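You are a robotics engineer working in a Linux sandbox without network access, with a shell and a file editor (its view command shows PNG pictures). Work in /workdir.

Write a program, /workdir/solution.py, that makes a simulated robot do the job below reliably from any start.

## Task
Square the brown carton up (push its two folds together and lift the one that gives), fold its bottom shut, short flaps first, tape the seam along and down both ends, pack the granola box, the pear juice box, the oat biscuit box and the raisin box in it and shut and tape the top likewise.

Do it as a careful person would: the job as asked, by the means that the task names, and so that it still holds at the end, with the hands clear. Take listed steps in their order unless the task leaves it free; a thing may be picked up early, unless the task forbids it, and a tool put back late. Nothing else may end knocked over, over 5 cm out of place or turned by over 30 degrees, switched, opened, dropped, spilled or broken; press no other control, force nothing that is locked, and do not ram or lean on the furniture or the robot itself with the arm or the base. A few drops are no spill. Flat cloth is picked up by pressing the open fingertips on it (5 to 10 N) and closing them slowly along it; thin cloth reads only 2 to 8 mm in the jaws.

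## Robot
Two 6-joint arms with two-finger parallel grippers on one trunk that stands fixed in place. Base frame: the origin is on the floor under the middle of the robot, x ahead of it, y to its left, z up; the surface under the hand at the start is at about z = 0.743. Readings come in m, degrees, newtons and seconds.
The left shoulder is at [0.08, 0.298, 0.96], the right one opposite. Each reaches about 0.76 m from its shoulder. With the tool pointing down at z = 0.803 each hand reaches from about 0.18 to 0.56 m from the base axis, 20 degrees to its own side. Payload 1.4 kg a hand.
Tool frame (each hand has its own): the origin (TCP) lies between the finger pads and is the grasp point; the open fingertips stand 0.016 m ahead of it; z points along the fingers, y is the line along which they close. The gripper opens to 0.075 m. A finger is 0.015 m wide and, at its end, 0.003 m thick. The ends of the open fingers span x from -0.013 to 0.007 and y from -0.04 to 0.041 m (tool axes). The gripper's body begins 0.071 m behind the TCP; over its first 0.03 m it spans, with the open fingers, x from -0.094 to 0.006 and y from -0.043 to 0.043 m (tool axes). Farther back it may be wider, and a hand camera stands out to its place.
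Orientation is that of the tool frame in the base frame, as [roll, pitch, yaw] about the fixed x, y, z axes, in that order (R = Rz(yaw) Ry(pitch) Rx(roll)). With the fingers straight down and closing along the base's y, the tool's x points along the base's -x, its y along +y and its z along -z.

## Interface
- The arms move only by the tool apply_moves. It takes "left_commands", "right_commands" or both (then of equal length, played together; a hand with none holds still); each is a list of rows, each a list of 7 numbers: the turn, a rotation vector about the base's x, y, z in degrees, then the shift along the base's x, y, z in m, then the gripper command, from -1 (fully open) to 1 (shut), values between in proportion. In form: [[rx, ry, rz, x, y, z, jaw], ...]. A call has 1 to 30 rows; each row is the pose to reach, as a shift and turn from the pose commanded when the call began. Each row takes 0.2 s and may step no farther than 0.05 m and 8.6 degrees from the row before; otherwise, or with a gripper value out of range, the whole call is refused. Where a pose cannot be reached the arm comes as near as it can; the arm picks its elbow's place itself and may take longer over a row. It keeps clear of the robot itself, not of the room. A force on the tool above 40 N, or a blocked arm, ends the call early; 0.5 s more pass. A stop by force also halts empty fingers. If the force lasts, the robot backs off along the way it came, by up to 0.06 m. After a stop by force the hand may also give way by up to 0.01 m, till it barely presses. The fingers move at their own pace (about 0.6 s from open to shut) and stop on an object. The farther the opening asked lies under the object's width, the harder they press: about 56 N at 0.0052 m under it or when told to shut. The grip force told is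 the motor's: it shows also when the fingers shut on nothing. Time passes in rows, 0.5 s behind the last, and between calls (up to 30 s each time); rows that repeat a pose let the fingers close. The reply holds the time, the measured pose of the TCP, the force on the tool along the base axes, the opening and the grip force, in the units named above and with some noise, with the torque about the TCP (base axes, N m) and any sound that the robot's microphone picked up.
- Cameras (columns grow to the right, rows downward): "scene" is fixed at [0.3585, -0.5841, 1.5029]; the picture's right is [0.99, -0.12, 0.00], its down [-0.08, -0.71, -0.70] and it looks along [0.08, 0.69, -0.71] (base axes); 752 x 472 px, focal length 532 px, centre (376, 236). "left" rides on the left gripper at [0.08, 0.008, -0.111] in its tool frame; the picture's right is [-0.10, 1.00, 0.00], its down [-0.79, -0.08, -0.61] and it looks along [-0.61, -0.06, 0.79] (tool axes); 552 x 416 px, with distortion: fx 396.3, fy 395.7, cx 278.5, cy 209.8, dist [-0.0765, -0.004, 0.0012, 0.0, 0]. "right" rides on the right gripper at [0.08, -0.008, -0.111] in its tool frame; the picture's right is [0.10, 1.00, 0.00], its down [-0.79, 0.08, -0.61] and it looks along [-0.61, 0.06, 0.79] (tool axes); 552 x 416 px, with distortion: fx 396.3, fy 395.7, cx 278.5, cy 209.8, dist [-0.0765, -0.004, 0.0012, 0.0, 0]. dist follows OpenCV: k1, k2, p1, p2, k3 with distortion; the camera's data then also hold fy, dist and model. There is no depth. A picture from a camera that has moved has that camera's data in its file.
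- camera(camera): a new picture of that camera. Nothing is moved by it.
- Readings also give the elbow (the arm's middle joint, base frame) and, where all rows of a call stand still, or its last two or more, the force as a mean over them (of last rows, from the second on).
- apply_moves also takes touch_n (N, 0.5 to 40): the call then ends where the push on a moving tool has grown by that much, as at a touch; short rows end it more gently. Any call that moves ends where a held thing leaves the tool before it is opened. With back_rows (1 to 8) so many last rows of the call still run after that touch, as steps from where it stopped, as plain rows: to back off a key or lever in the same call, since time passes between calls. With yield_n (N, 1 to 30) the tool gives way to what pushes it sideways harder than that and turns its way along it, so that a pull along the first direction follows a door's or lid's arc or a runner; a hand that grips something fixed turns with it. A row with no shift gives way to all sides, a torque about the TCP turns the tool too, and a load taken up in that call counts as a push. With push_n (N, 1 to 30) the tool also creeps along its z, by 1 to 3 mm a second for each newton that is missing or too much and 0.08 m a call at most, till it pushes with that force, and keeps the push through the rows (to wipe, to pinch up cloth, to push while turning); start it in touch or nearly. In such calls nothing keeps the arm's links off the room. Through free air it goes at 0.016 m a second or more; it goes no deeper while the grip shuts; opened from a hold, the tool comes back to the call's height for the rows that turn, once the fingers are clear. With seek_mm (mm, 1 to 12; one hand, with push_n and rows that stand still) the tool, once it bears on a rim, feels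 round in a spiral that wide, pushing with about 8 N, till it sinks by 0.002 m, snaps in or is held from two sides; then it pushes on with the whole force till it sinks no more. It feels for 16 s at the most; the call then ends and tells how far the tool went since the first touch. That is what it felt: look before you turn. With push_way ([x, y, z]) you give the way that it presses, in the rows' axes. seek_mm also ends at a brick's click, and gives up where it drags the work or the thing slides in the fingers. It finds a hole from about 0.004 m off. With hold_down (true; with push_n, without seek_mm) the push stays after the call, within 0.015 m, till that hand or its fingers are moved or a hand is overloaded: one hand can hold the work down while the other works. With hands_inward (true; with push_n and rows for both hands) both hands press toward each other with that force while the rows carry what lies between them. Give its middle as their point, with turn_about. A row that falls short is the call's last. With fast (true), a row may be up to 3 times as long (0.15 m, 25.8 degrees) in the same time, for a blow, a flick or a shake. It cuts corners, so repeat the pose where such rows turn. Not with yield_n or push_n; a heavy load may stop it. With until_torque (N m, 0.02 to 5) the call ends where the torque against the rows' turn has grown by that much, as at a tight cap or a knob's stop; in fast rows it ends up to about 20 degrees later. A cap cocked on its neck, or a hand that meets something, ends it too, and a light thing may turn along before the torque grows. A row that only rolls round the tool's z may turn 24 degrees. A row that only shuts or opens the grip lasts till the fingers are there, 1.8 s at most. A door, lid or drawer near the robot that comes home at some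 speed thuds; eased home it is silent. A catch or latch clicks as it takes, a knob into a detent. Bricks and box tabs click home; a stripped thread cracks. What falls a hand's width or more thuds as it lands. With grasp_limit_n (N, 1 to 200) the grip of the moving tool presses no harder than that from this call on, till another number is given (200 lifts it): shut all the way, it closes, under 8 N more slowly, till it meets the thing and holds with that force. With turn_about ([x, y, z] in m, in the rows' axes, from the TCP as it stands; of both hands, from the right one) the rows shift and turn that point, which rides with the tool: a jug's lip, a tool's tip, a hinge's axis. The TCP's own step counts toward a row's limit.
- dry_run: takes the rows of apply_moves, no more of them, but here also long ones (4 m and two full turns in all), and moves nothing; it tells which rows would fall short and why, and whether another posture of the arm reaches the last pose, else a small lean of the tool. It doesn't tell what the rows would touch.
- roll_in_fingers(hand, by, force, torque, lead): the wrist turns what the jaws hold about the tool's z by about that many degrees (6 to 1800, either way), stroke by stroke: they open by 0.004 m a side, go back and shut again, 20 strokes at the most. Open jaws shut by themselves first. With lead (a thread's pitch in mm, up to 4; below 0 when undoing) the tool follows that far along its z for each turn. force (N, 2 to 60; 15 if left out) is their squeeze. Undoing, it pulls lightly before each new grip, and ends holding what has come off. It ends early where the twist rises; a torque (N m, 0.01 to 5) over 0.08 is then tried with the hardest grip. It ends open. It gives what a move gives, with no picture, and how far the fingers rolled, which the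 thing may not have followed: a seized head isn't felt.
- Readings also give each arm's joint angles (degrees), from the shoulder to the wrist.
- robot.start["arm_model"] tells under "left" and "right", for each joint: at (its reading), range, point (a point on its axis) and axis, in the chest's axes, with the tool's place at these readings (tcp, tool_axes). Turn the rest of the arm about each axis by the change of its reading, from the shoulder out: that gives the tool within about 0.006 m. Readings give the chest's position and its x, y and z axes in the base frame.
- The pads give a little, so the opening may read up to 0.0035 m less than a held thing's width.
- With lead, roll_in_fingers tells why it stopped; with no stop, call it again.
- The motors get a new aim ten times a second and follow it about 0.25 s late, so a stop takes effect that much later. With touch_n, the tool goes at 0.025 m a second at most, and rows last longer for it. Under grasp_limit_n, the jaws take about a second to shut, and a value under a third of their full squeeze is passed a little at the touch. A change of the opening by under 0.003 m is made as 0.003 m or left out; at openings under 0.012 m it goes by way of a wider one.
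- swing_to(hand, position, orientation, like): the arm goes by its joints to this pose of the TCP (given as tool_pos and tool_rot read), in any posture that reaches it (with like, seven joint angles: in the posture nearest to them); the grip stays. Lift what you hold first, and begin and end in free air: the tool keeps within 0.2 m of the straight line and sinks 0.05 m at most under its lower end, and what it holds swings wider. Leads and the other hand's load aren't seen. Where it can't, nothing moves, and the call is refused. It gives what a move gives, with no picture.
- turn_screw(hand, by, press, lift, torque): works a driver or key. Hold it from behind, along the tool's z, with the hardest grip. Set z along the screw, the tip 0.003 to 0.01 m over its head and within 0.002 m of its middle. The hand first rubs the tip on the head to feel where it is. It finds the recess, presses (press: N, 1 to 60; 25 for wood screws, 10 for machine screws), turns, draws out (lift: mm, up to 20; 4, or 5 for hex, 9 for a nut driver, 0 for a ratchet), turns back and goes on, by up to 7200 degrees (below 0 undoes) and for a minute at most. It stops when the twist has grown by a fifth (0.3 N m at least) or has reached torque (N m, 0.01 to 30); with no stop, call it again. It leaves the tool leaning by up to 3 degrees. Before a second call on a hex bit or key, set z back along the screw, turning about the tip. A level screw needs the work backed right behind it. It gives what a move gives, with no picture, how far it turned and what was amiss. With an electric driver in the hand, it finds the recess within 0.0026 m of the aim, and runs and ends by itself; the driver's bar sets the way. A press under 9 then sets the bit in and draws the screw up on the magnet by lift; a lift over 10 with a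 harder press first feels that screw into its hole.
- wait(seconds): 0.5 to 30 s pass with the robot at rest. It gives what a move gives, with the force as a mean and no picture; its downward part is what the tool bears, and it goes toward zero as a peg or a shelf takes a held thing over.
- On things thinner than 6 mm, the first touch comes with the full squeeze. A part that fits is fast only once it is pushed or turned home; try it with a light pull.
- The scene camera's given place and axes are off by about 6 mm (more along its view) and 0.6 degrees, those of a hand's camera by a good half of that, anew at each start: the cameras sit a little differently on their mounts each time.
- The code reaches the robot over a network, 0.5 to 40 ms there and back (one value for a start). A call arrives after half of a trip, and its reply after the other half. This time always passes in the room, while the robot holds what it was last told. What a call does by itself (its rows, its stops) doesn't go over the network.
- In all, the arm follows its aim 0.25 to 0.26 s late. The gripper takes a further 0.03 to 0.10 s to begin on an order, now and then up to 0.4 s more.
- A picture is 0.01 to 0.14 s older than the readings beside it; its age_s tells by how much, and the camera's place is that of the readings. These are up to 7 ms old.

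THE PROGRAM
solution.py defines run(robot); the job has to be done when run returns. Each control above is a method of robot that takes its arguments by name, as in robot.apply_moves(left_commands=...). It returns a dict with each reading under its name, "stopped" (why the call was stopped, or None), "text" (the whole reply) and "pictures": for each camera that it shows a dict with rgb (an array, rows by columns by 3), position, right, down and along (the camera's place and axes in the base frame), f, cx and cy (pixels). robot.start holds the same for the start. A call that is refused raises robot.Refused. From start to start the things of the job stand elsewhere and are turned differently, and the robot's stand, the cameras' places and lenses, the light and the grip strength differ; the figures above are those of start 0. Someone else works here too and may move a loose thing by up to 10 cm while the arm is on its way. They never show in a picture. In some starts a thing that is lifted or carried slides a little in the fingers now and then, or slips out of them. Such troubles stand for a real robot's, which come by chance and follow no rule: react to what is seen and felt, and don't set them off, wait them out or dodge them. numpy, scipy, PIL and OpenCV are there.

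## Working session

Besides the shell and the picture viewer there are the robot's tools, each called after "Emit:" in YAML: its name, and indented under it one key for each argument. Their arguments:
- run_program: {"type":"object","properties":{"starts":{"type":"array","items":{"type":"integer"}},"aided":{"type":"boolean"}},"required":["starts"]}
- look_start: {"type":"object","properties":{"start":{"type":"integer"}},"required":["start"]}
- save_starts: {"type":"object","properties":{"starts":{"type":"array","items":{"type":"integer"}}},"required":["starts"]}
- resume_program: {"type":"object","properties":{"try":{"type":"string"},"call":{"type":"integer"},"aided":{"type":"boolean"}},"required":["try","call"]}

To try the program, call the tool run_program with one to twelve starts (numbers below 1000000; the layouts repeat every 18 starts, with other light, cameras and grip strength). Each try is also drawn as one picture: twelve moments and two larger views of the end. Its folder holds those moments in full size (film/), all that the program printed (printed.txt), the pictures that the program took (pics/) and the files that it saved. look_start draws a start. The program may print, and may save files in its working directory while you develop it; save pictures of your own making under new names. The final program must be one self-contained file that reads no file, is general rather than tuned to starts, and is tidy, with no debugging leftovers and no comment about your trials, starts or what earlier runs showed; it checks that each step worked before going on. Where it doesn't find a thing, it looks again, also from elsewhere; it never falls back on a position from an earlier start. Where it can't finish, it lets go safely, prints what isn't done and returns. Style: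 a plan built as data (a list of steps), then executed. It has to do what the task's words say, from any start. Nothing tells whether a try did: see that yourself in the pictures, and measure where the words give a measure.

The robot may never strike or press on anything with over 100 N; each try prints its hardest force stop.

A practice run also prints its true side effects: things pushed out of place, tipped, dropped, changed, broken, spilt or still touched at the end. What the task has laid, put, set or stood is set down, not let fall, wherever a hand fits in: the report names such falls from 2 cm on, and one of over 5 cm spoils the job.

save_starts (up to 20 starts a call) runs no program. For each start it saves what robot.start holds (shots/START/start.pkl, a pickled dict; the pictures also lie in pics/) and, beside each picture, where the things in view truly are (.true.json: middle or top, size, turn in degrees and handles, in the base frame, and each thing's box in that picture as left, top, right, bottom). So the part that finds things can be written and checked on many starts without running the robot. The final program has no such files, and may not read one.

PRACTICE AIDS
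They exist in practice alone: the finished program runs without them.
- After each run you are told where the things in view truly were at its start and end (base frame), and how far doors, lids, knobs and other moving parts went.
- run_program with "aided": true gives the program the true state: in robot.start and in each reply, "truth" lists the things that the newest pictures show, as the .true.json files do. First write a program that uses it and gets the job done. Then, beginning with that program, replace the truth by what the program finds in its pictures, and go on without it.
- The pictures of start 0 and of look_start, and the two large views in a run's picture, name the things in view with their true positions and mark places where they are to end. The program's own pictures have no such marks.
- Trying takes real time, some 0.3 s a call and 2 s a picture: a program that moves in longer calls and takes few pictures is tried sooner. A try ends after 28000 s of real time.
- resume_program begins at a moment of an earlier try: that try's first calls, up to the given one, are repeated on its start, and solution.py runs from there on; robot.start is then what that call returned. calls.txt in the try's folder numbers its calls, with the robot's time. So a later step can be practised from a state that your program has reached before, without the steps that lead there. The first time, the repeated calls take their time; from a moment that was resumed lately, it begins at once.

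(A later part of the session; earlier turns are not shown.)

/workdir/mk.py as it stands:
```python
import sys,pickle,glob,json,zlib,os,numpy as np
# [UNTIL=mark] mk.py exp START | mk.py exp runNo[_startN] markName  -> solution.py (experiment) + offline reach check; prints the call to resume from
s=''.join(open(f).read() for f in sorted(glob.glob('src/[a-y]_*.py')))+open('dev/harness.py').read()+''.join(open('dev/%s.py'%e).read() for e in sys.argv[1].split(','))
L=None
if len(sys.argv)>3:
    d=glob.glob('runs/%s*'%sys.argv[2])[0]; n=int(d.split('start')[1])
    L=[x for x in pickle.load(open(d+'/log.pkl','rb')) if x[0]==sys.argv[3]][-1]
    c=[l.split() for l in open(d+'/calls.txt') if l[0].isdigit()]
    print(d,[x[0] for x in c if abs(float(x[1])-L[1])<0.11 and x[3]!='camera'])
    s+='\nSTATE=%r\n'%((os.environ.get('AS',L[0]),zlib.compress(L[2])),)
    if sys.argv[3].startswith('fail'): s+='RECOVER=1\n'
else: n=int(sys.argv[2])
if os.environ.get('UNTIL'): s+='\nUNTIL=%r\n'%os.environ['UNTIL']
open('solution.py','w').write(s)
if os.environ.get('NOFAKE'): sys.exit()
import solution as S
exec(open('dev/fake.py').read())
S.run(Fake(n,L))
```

```bash
cd /workdir && cat src/b_arm.py
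```

```text
# ---------------------------------------------------------------- the arms

SIDE = {'left': 1.0, 'right': -1.0}
OTHER = {'left': 'right', 'right': 'left'}
ARM_BASE = {hand: vec(0.06, 0.3 * side, 0.96) for hand, side in SIDE.items()}
UPPER_ARM, FOREARM, FOREARM_BEND, WRIST = 0.264, 0.2523, 13.76, 0.074
WRIST_TO_TCP = vec(0.044, 0, 0.1665)
Q_MIN, Q_MAX = vec(-148, -88, 20, -88, -88, -118), vec(173, 118, 175, 88, 88, 118)
SWEEP = vec(8, 7, 6, 4, 3, 2) / 1000               # about how far the hand goes per degree of a joint
TRUED = vec(0, 32, 124, 24, 0, 0)                  # the posture in which the TCP lies where it is read
SAG = vec(0, 0.7, 0.4, 0, 0, 0)                    # how far the arm's weight takes the joints past their readings
STIFFNESS = vec(80, 80, 80, 10, 10, 10)            # N m per radian
FULL_OPENING = 0.075
TIP = vec(-0.003, 0, 0.016)                        # between the fingertips, in the tool frame
CAMERA = vec(0.08, 0, -0.111)
TRUNK = Block(vec(0.045, 0, 0.766), np.eye(3), vec(0.232, 0.866, 0.222))
MAST = Block(vec(-0.028, 0, 1.2), np.eye(3), vec(0.065, 0.06, 0.8))


def joint_places(hand, q):
    """Shoulder, elbow, both wrist joints and the tool's axes for joint angles q."""
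    azimuth, lift, bend, flex, yaw, roll = np.moveaxis(q, -1, 0)
    pitch = lift + bend + flex
    pitches = vec(90, lift, lift + bend - FOREARM_BEND, pitch)[..., None]
    links = (sin(pitches) * direction(azimuth)[..., None, :] + cos(pitches) * UP)
    places = ARM_BASE[hand] + np.cumsum(links * [[0.02], [UPPER_ARM], [FOREARM], [WRIST]], axis=-2)
    return *np.moveaxis(places, -2, 0), Rz(azimuth) @ Ry(pitch) @ Rx(yaw) @ Rz(roll)


def forward(hand, q):
    *_, knuckle, R = joint_places(hand, q)
    return knuckle + R @ WRIST_TO_TCP, R


def inverse(hand, p, R):
    """Joint angles for a tool pose, and by how much the arm could stretch farther."""
    c = p - R @ WRIST_TO_TCP - ARM_BASE[hand]
    azimuth = heading(c)
    M = Rz(-azimuth) @ R
    yaw = -np.degrees(np.arcsin(np.clip(M[..., 1, 2], -1, 1)))
    pitch = (angle_of(M[..., 2, 2], M[..., 0, 2]) + 30) % 360 - 30
    out, up = norm(c * LEVEL) - 0.02 - WRIST * sin(pitch), c[..., 2] - WRIST * cos(pitch)
    span = np.hypot(out, up)
    bend = np.degrees(np.arccos(np.clip((span ** 2 - UPPER_ARM ** 2 - FOREARM ** 2) / (2 * UPPER_ARM * FOREARM), -1, 1)))
    shoulder = angle_of(up, out) - angle_of(UPPER_ARM + FOREARM * cos(bend), FOREARM * sin(bend))
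    elbow = bend + FOREARM_BEND
    q = vec(azimuth, shoulder, elbow, pitch - shoulder - elbow, yaw, angle_of(M[..., 1, 1], M[..., 1, 0]))
    return q, UPPER_ARM + FOREARM - span


def truing(offsets):
    """The shift with which the robot makes up for the offsets of an arm's joints."""
    return np.subtract(*forward('left', np.array([TRUED - offsets, TRUED]))[0])


def misreading(hand, q, offsets):
    """By how much real joint angles q exceed those that are read; an outstretched arm cannot make all of the shift."""
    p, R = forward(hand, q)
    change = 100 * (inverse(hand, p + truing(offsets) / 100, R)[0] - q)
    return offsets + change / np.maximum(np.abs(change).max(axis=-1, keepdims=True) / 12, 1)


def really(hand, read, offsets):
    """The real joint angles, from those that are read."""
    q = read
    for _ in range(6):
        q = read + misreading(hand, q, offsets)
    return q


def lean_for(hand, q, force, point):
    """How far the soft joints must be aimed past q to exert a force at a point of the tool."""
    shoulder, elbow, wrist, knuckle, R = joint_places(hand, q)
    at = knuckle + R @ (WRIST_TO_TCP + point)
    across = Rz(q[0])[:, 1]
    axes = np.array([UP, across, across, across, R @ Rz(-q[5])[:, 0], R[:, 2]])
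    places = np.array([ARM_BASE[hand], shoulder, elbow, wrist, knuckle, knuckle])
    return np.degrees(np.cross(axes, at - places) @ force / STIFFNESS)


def friction(q):
    """The degrees by which each joint trails; the shoulder trails more as the arm reaches out."""
    return vec(0.35, 0.88 + 0.95 * sin(q[1]), 0.95, 0.75, 0.6, 0.5)


def hand_balls(opening):
    """Balls that cover the hand and its camera: x, y, z in the tool frame, radius, and leeway for touching."""
    half = opening / 2
    paired = np.array([(-0.003, half + 0.001, 0.009, 0.007, 0.03), (-0.010, half + 0.003, -0.012, 0.012, 0.014),
                       (-0.020, 0.7 * half + 0.008, -0.038, 0.020, 0.007),
                       (-0.016, 0.021, -0.082, 0.024, 0), (-0.071, 0.021, -0.086, 0.024, 0)])
    single = [(-0.044, 0, -0.125, 0.036, 0), (0.082, 0, -0.122, 0.027, 0), (0.03, 0, -0.13, 0.014, 0)]
    return np.vstack([paired, paired * (1, -1, 1, 1, 1), single])


@dataclass
class Aim:
    """Where a point of the tool is to be, how the tool is turned and what force it exerts there."""
    p: np.ndarray
    R: np.ndarray
    force: np.ndarray = field(default_factory=ZERO.copy)
    point: np.ndarray = field(default_factory=TIP.copy)

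    @property
    def tcp(self):
        return self.p - self.R @ self.point

    def __getitem__(self, index):
        return replace(self, p=self.p[index] if self.p.ndim > 1 else self.p,
                       R=self.R[index] if self.R.ndim > 2 else self.R)

    def shifted(self, by, force=ZERO):
        return replace(self, p=self.p + by, force=force)

    def toward(self, goal, share):
        start = self.tcp + self.R @ goal.point
        return Aim(start + (goal.p - start) * share, from_rotvec(to_rotvec(goal.R @ self.R.T) * share) @ self.R,
                   self.force + (goal.force - self.force) * share, goal.point)

    def rows_to(self, goal, step, turn):
        shift, angle = norm(goal.p - self.tcp - self.R @ goal.point), norm(to_rotvec(goal.R @ self.R.T))
        return max(1, math.ceil(max(shift / step, angle / turn, norm(goal.force - self.force) / 4) - 1e-6))


class Arm:
    """What is known of one arm: its aim, its last command and what it carries."""

    def __init__(self, hand):
        self.hand = hand
        self.opening = FULL_OPENING
        self.offsets = np.zeros(6)                 # of the joints, from their readings
        self.aim = self.q = self.command = self.drag = self.trim = None
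        self.weight = self.weight_at = self.load_balls = None
        self.carry()

    def start_from(self, p, R):
        self.q = really(self.hand, inverse(self.hand, p, R)[0], self.offsets)
        self.command, self.aim = Aim(p, R, point=ZERO), self.aim_at(self.q)
        self.drag, self.trim = np.zeros(6), np.zeros(6)

    def carry(self, weight=0.0, weight_at=ZERO, balls=()):
        self.weight, self.weight_at, self.load_balls = weight, weight_at, np.reshape(balls, (-1, 5))

    def balls(self, q, opening=None):
        """Centres, radii and leeways of the balls that cover the hand, its load and, last, the arm's links."""
        tool = np.vstack([hand_balls(self.opening if opening is None else opening), self.load_balls])
        shoulder, elbow, wrist, knuckle, R = joint_places(self.hand, q)
        motor = knuckle - 0.068 * (R @ Rz(-q[..., 5]))[..., 0]
        links = [motor, knuckle, *(wrist + (elbow - wrist) * k for k in (0, 0.25, 0.5, 0.75, 1)),
                 *(elbow + (shoulder - elbow) * k for k in (0.3, 0.6))]
        on_tool = knuckle[..., None, :] + (tool[:, :3] + WRIST_TO_TCP) @ np.swapaxes(R, -1, -2)
        return (np.concatenate([on_tool, np.stack(links, axis=-2)], axis=-2),
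                np.r_[tool[:, 3], 0.04, 0.04, 0.045, 0.04, 0.04, 0.052, 0.07, 0.045, 0.045], np.r_[tool[:, 4], np.zeros(9)])

    def joints(self, aim):
        """Joint angles for an aim, and how many degrees they stay inside their range."""
        q, stretch = inverse(self.hand, aim.tcp, aim.R)
        read = q - misreading(self.hand, q, self.offsets)
        return q, np.minimum(np.minimum(read - Q_MIN, Q_MAX - read).min(axis=-1), 600 * stretch)

    def aim_at(self, q):
        return Aim(*forward(self.hand, q), point=ZERO)

    def solve(self, aim):
        """Joint angles for an aim; at the end of the arm's reach the tool may lean a little."""
        def miss(angles):
            got = self.aim_at(angles)
            return np.r_[(got.p + got.R @ aim.point - aim.p) / 0.004, to_rotvec(got.R @ aim.R.T) / 15]

        q, slack = self.joints(aim)
        if slack < 2:
            error = misreading(self.hand, q, self.offsets) * (1, 1, 0, 1, 1, 1)
            low, high = Q_MIN + error + vec(2, 2, 12, 2, 2, 2), Q_MAX + error - 2
            q = optimize.least_squares(miss, np.clip(q, low + 0.01, high - 0.01), bounds=(low, high), max_nfev=20).x
            if norm(miss(q)) > 1:
                raise Failed(f'the {self.hand} hand cannot reach {aim.p.round(3)}')
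        return q

    def commands(self, path, joints):
        """Poses to command so that the soft, sticky joints follow a path of aims."""
        result = []
        read = joints - misreading(self.hand, np.array(joints), self.offsets)
        for aim, q, motors, ahead in zip(path, joints, read, joints[1:] + joints[-1:]):
            self.drag = np.clip(self.drag + 6 * (q - self.q), -friction(q), friction(q))
            self.aim, self.q = aim, q
            lean = lean_for(self.hand, q, aim.force, aim.point) + lean_for(self.hand, q, self.weight * UP, self.weight_at)
            lead = (ahead - q) * (0, 0, 0, 0.6, 0.6, 0.6)
            target = np.clip(motors + self.drag + self.trim + lean + lead, Q_MIN + 1, Q_MAX - 1)
            result.append(Aim(*forward(self.hand, target), point=ZERO))
        return result


class Robot:
    """Moves both arms along lines, with forces, and round obstacles."""

    def __init__(self, api):
        self.api = api
        self.reply = api.start
        self.heard = ''
        self.daring = 0.0                          # how much of the usual room to spare is done without
        self.berth = 0.0                           # how much more room the trunk is given once it has been in the way
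        self.random = np.random.default_rng(0)
        self.arms = {hand: Arm(hand) for hand in SIDE}
        for hand, arm in self.arms.items():
            arm.start_from(*self.reading(hand))

    def reading(self, hand):
        R = Rotation.from_euler('xyz', self.reply[hand + '_tool_rot'], degrees=True).as_matrix()
        return vec(*self.reply[hand + '_tool_pos']), R

    def posture(self, hand):
        """The joint angles that an arm has got to."""
        return really(hand, inverse(hand, *self.reading(hand))[0], self.arms[hand].offsets)

    def place(self, hand):
        """Where the aimed point of a tool has got to."""
        p, R = forward(hand, self.posture(hand))
        return p + R @ self.aim(hand).point

    def aim(self, hand):
        return self.arms[hand].aim

    def opening(self, hand):
        return self.reply[hand + '_opening']

    def picture(self, camera):
        return self.api.camera(camera=camera)['pictures'][camera]

    def play(self, paths, rest=1, **options):
        """Follow one aim a row with each hand in paths."""
        count = max(map(len, paths.values())) + rest
        paths = {hand: path + path[-1:] * (count - len(path)) for hand, path in paths.items()}
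        joints = {hand: [self.arms[hand].solve(aim) for aim in path] for hand, path in paths.items()}
        ahead = {hand: self.arms[hand].commands(paths[hand], joints[hand]) for hand in paths}
        for _ in range(count + 2):
            marks, rows = {hand: [self.arms[hand].command] + ahead[hand] for hand in paths}, {hand: [] for hand in paths}
            for i in range(max(map(len, ahead.values()))):
                parts = max(m[i].rows_to(m[i + 1], 0.048, 8.4) for m in marks.values())
                for hand, m in marks.items():
                    rows[hand] += [m[i].toward(m[i + 1], (k + 1) / parts) for k in range(parts)]
            played = self.send({hand: rows[hand][:30] for hand in paths}, options)
            ahead = {hand: rows[hand][played:] for hand in paths}
            if not any(ahead.values()):
                return
        self.halt('they do not get on')

    def send(self, rows, options):
        """One call to the robot; gives how many rows were played.

        It does no harm where a call ends because a row falls a little short or a flap slips from between the jaws.
        """
        call = {}
        for hand, poses in rows.items():
            origin, jaw = self.arms[hand].command, 1 - 2 * self.arms[hand].opening / FULL_OPENING
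            call[hand + '_commands'] = [np.r_[to_rotvec(pose.R @ origin.R.T), pose.p - origin.p, jaw].tolist() for pose in poses]
        self.reply = self.api.apply_moves(**call, **options)
        text, stopped = self.reply['text'], self.reply['stopped']
        self.heard += ''.join(line for line in text.splitlines() if 'heard' in line)
        slipped = re.search(r'row (\d+) \((\w+) hand\): the held thing left', stopped or '')
        short = re.search(r'out of reach.*?row (\d+).*?short by ([\d.]+) m', text)
        if stopped and (not slipped or self.arms[slipped[2]].weight) or short and float(short[2]) > 0.035:
            self.halt(stopped or 'a pose is out of reach')
        played = int((slipped or short)[1]) if slipped or short else max(map(len, rows.values()))
        for hand, arm in self.arms.items():
            if slipped or f'{hand} hand out of reach' in text:
                arm.command = Aim(*self.stay(hand), point=ZERO)
            elif hand in rows:
                arm.command = rows[hand][played - 1]
        return played

    def halt(self, why):
        self.berth += 0.006 * ("robot's body" in self.reply['text'])
        for hand, arm in self.arms.items():
            arm.start_from(*self.stay(hand))
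        raise Failed(f'the arms have stopped: {why}')

    def stay(self, hand):
        """Make a hand's measured pose the commanded one, and give it."""
        pose = self.reading(hand)
        with contextlib.suppress(self.api.Refused):
            self.reply = self.api.swing_to(hand=hand, position=self.reply[hand + '_tool_pos'],
                                           orientation=self.reply[hand + '_tool_rot'])
        return pose

    def move(self, step=0.035, turn=7.0, rest=1, touch=None, **routes):
        """Go on straight lines through one aim or a list of aims per hand; the hands keep in step."""
        routes = {hand: [self.aim(hand)] + (r if isinstance(r, list) else [r]) for hand, r in routes.items()}
        legs = max(map(len, routes.values()))
        routes = {hand: r + r[-1:] * (legs - len(r)) for hand, r in routes.items()}
        paths = {hand: [] for hand in routes}
        for i in range(legs - 1):
            count = max(r[i].rows_to(r[i + 1], step, turn) for r in routes.values())
            for hand, r in routes.items():
                paths[hand] += [r[i].toward(r[i + 1], (k + 1) / count) for k in range(count)]
        self.play(paths, rest, **{'touch_n': touch} if touch else {})

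    def follow(self, stages, **pace):
        """Move through a list of stages, each with one aim per hand."""
        self.move(**pace, **{hand: [stage[hand] for stage in stages] for hand in stages[0]})

    def grip(self, limit=200, **openings):
        for hand, opening in openings.items():
            self.arms[hand].opening = opening
        self.play({hand: [self.aim(hand)] for hand in openings}, rest=3, grasp_limit_n=limit)

    def wait(self, seconds):
        self.reply = self.api.wait(seconds=seconds)

    def stiffen(self, *hands, gain=0.6):
        """From now on, make up for part of what the joints miss of their aim."""
        for hand in hands:
            arm, most = self.arms[hand], vec(2, 2, 2, 6, 6, 3)
            miss = arm.q - self.posture(hand)
            arm.trim = np.clip(arm.trim + gain * miss * (miss * arm.drag > 0), -most, most)
            arm.drag = np.clip(arm.drag + 4 * miss, -friction(arm.q), friction(arm.q))

    def relax(self, *hands):
        for hand in hands:
            self.arms[hand].trim = np.zeros(6)

    def settle(self, *hands):
        """Bring tools that hang in free air right to their aims."""
        self.stiffen(*hands, gain=0.9)
        self.play({hand: [self.aim(hand)] for hand in hands})

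    def apart(self, left, right):
        """The least distance between the arms, for joint angles of both."""
        (a, a_radii, _), (b, b_radii, _) = self.arms['left'].balls(left), self.arms['right'].balls(right)
        return np.min(norm(a[..., None, :] - b[..., None, :, :]) - b_radii - a_radii[:, None], axis=(-1, -2))

    def room(self, hand, q, obstacles, other=None, opening=None, touching=False):
        """An arm's least distance from the obstacles, the robot's body and the other arm at angles `other`."""
        centres, radii, leeway = self.arms[hand].balls(q, opening)
        foot = Block(ARM_BASE[hand] - 0.03 * UP, np.eye(3), vec(0.13, 0.13, 0.16))
        misread = 0.65 * np.maximum(truing(self.arms[hand].offsets) * EX, 0)
        body = [Block(part.centre + misread, part.R, part.size + 2 * self.berth) for part in (TRUNK, MAST)]
        gaps = [block.distance(centres) - radii + leeway * (touching and block.touchable) for block in [*body, *obstacles]]
        gap = np.minimum(np.min(gaps, axis=(0, -1)), (foot.distance(centres) - radii)[..., :-6].min(axis=-1))
        return gap if other is None else np.minimum(gap, self.apart(**{hand: q, OTHER[hand]: other}) - 0.01)

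    def comfort(self, hand, stages, opening=None):
        """How much room and reach candidates have to spare; a stage is (aims, obstacles[, the other arm's angles])."""
        solved = [self.arms[hand].joints(stage[0]) for stage in stages]
        spare = np.atleast_1d(0.002 * np.min(np.broadcast_arrays(*[slack for _, slack in solved]), axis=0))
        for (q, _), (_, *around) in zip(solved, stages):
            fit = spare > -self.daring
            q = np.broadcast_to(q, (len(spare), 6))[fit]
            spare[fit] = np.minimum(spare[fit], self.room(hand, q, *around, opening=opening, touching=True))
        return spare + self.daring

    def route(self, hand, goal, obstacles, other, clearance=0.025):
        """Joint angles that lead to the goal with room to spare, by way of up to two corners."""
        start = self.arms[hand].q
        at_start, at_goal = self.room(hand, np.array([start, goal]), obstacles, other) - 0.003

        def clear(a, b):
            q = np.linspace(a, b, int(norm((b - a) * SWEEP) / 0.015) + 2)
            needed = np.minimum(at_start + 0.1 * norm((q - start) * SWEEP), at_goal + 0.1 * norm((q - goal) * SWEEP))
            return np.all(self.room(hand, q, obstacles, other) >= np.minimum(needed, clearance))

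        if clear(start, goal):
            return [start, goal]
        scatter = self.random.normal(0, (0.6, 0.6, 0.7, 1, 1, 1), (1200, 6)) * np.linspace(8, 70, 1200)[:, None]
        corners = np.clip(start + (goal - start) * self.random.uniform(size=(1200, 1)) + scatter,
                          Q_MIN + (50, 30, 18, 4, 4, 4), Q_MAX - (80, 20, 14, 4, 4, 4))
        from_start, from_goal = [], [goal]
        for q in corners[self.room(hand, corners, obstacles, other) > clearance]:
            if clear(start, q):
                from_start.append(q)
                for corner in from_goal[:8]:
                    if clear(q, corner):
                        return [start, q, corner, goal]
            elif clear(q, goal):
                from_goal.append(q)
                for corner in from_start[:8]:
                    if clear(corner, q):
                        return [start, corner, q, goal]
        if clearance < np.clip(min(at_start, at_goal), 0, 0.01):
            raise Failed(f'the {hand} arm finds no free way')
        return self.route(hand, goal, obstacles, other, clearance - 0.01)

    def travel(self, obstacles, opening=None, pace=1.0, **goals):
        """Go to aims through free air: both hands at once where they stay apart, else one after the other."""
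        ends, ways = {hand: arm.q for hand, arm in self.arms.items()}, {}
        solved = {hand: self.arms[hand].solve(goal) for hand, goal in goals.items()}
        for hand in sorted(goals, key=lambda hand: self.apart(**{**ends, hand: solved[hand]}) < 0.02):
            arm = self.arms[hand]
            final = arm.opening if opening is None else opening
            arm.opening, ends[hand] = max(arm.opening, final), solved[hand]
            corners = self.route(hand, ends[hand], obstacles, ends[OTHER[hand]])
            arm.opening = final
            counts = np.ceil(np.max(np.abs(np.diff(corners, axis=0)) / (5, 6, 7, 7, 7, 8), axis=1) / pace).astype(int)
            ways[hand] = np.vstack([np.linspace(a, b, n, endpoint=False) for a, b, n in zip(corners, corners[1:], counts)]
                                   + [ends[hand]])
        self.relax(*goals)
        rows = np.arange(max(map(len, ways.values())))
        at_once = len(ways) < 2 or self.apart(**{h: q[np.minimum(rows, len(q) - 1)] for h, q in ways.items()}).min() > 0.04
        paths = {hand: [self.arms[hand].aim_at(q) for q in way[1:-1]] + [goals[hand]] for hand, way in ways.items()}
        for group in [paths] if at_once else [{hand: path} for hand, path in paths.items()]:
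            self.play(group)
```

```bash
cd /workdir && grep -n "start_from\|\.stay(\|\.halt(" -r src dev/*.py mk.py
```

```text
src/b_arm.py:137:    def start_from(self, p, R):
src/b_arm.py:206:            arm.start_from(*self.reading(hand))
src/b_arm.py:246:        self.halt('they do not get on')
src/b_arm.py:263:            self.halt(stopped or 'a pose is out of reach')
src/b_arm.py:267:                arm.command = Aim(*self.stay(hand), point=ZERO)
src/b_arm.py:275:            arm.start_from(*self.stay(hand))
src/f_bench.py:97:            arm.start_from(arm.command.p, arm.command.R)
src/h_square.py:37:            robot.halt('they no longer push')
dev/fake.py:12:            for a,o in zip(B.robot.arms.values(),s.offsets): a.offsets=S.vec(*o); a.start_from(a.command.p,a.command.R)
dev/r1.py:7:        robot.grip(left=0.07); robot.grip(12,left=0.0); robot.halt('test drop')
```

```bash
cd /workdir && cat ed.py && cat mk.py && sed -n 85,105p src/f_bench.py && sed -n 20,45p src/h_square.py && cat dev/fake.py | head -80
```

```text
import glob
def sub(f,a,b):
    f=glob.glob('/workdir/src/%s_*'%f)[0] if len(f)==1 else f
    s=open(f).read(); assert s.count(a)==1,(f,s.count(a),a); open(f,'w').write(s.replace(a,b))
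def redef(f,head,new):
    """replace the def/class that starts with `head` (incl. its indentation) by new"""
    f=glob.glob('/workdir/src/%s_*'%f)[0] if len(f)==1 else f
    L=open(f).read().split('\n'); I=[i for i,l in enumerate(L) if l.startswith(head)]; assert len(I)==1,(f,head,I); i=I[0]; d=len(head)-len(head.lstrip()); j=i+1
    while j<len(L) and (not L[j].strip() or len(L[j])-len(L[j].lstrip())>d): j+=1
    while not L[j-1].strip(): j-=1
    open(f,'w').write('\n'.join(L[:i]+new.strip('\n').split('\n')+L[j:]))
import sys,pickle,glob,json,zlib,os,numpy as np
# [UNTIL=mark] mk.py exp START | mk.py exp runNo[_startN] markName  -> solution.py (experiment) + offline reach check; prints the call to resume from
s=''.join(open(f).read() for f in sorted(glob.glob('src/[a-y]_*.py')))+open('dev/harness.py').read()+''.join(open('dev/%s.py'%e).read() for e in sys.argv[1].split(','))
L=None
if len(sys.argv)>3:
    d=glob.glob('runs/%s*'%sys.argv[2])[0]; n=int(d.split('start')[1])
    L=[x for x in pickle.load(open(d+'/log.pkl','rb')) if x[0]==sys.argv[3]][-1]
    c=[l.split() for l in open(d+'/calls.txt') if l[0].isdigit()]
    print(d,[x[0] for x in c if abs(float(x[1])-L[1])<0.11 and x[3]!='camera'])
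    s+='\nSTATE=%r\n'%((os.environ.get('AS',L[0]),zlib.compress(L[2])),)
    if sys.argv[3].startswith('fail'): s+='RECOVER=1\n'
else: n=int(sys.argv[2])
if os.environ.get('UNTIL'): s+='\nUNTIL=%r\n'%os.environ['UNTIL']
open('solution.py','w').write(s)
if os.environ.get('NOFAKE'): sys.exit()
import solution as S
exec(open('dev/fake.py').read())
S.run(Fake(n,L))
    def survey(self):
        """Look the whole table over, and learn how the cameras and the hands are off."""
        self.eyes = Eyes()
        things, self.table = self.eyes.survey(self.tour(self.obstacles()), self.z)
        missing = [name for name in (FLAT, GUN, *BOXES) if name not in things]
        if missing:
            raise Failed(f'not found: {", ".join(missing)}')
        flat = things.pop(FLAT)
        self.things, self.z, self.gun_home = things, flat.place[2], things[GUN]
        self.carton = self.last_seen = Carton(flat.place, wrap(flat.yaw + 90))
        for hand, arm in self.robot.arms.items():
            arm.offsets = self.eyes.faults[hand][6:]
            arm.start_from(arm.command.p, arm.command.R)

    def fit_carton(self, views, guess, doubt):
        if not guess.flat:
            return guess.fitted(views, doubt, self.eyes.doubt(views))
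        (flat,), fit = self.eyes.fit_things(views, [Thing(FLAT, guess.place, guess.yaw - 90)], doubt[:2])
        return replace(guess, place=flat.place, yaw=flat.yaw + 90), fit

    def glance(self, doubt, guesses=None, flaps=()):
    return {'left': Aim(left, R @ slant(-65, 42, -70), -push * LEVEL - 7 * UP),
            'right': Aim(right - 0.006 * UP * min(1, wall / 8), paddle, push - 4 * UP * (wall == 0), PADDLE)}


def spring_open(robot, stages):
    """Push the folds together and lift the right one until the carton gives."""
    def span():
        return norm(robot.place('left') - robot.place('right'))

    robot.follow(stages(*((0, force) for force in np.linspace(0, 8, 14))), step=0.004)
    at_first = span()
    if at_first < 0.38:
        raise Failed('the fingertips miss the folds')
    for lift, force in ((8, 30), (12, 33), (16, 36)):
        pressing = [(lift, force - less) for less in (20, 10, 5, 2, *[0] * 6)]
        robot.follow(stages(*pressing, (lift + 4, force - 4), (lift + 8, force - 10), (lift + 14, 15), (36, 10)), step=0.012)
        if span() > at_first + 0.03:
            robot.halt('they no longer push')
        if span() < 0.33:
            raise Failed('a fingertip slips off its fold')
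        if span() < at_first - 0.009:
            return
        robot.follow(stages((20, 10), (0, 8)), step=0.012)
    raise Failed('the carton does not give')


class Fake:
    Refused=KeyError; offsets=[[0]*6]*2
    def __init__(s,n,L=None):
        s.n=n; s.L=L; s.d=pickle.load(open(f'shots/{n if n<108 else n%18}/start.pkl','rb')); s.d['text']='time_s\nheard: rip'
        if L: s.d=dict(pickle.loads(L[2])[0]['robot']['reply'],pictures=s.d['pictures'],text='time_s\nheard: rip')
        s.start=dict(s.d)
    def prepare(s,B):
        s.B=B
        def survey():
            th,tab,_=pickle.load(open('dev/maps.pkl','rb'))[s.n]; B.table=S.Block(**tab); B.things={k:S.Thing(k,*v) for k,v in th.items()}
            f=B.things.pop(S.FLAT); B.z=f.place[2]; B.carton=B.last_seen=S.Carton(f.place,S.wrap(f.yaw+90)); B.gun_home=B.things.get(S.GUN)
            for a,o in zip(B.robot.arms.values(),s.offsets): a.offsets=S.vec(*o); a.start_from(a.command.p,a.command.R)
            B.look()
        B.survey=survey; S.tape_contrast=lambda c,v,m: np.ones(len(m)); S.Roller.sight=lambda r: r.bench.robot.move(right=r.at(*S.IN_SIGHT))
        B.spot=lambda *a: True; B.view=lambda *a: None
    def apply_moves(s,**k):
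        for h in S.SIDE:
            if h+'_commands' in k:
                a=s.B.robot.arms[h]; p,R=S.forward(h,a.q-S.misreading(h,a.q,a.offsets)); s.d[h+'_tool_pos']=p; s.d[h+'_tool_rot']=S.Rotation.from_matrix(R).as_euler('xyz',degrees=True); p=S.forward(h,a.q)[0]
                w=[0.0217 if n==S.GUN else t.size[1]-0.003 for n,t in s.B.things.items() if t.blocks()[0].distance(p)<0.005]
                s.d[h+'_opening']=a.opening or (s.d[h+'_opening'] if a.weight else w[0] if w else 0.0027); n=len(k[h+'_commands'])
        s.d['time_s']=round(s.d['time_s']+0.2*n+0.5,1)
        return dict(s.d)
    def camera(s,**k): return dict(s.d)
    wait=swing_to=camera
```

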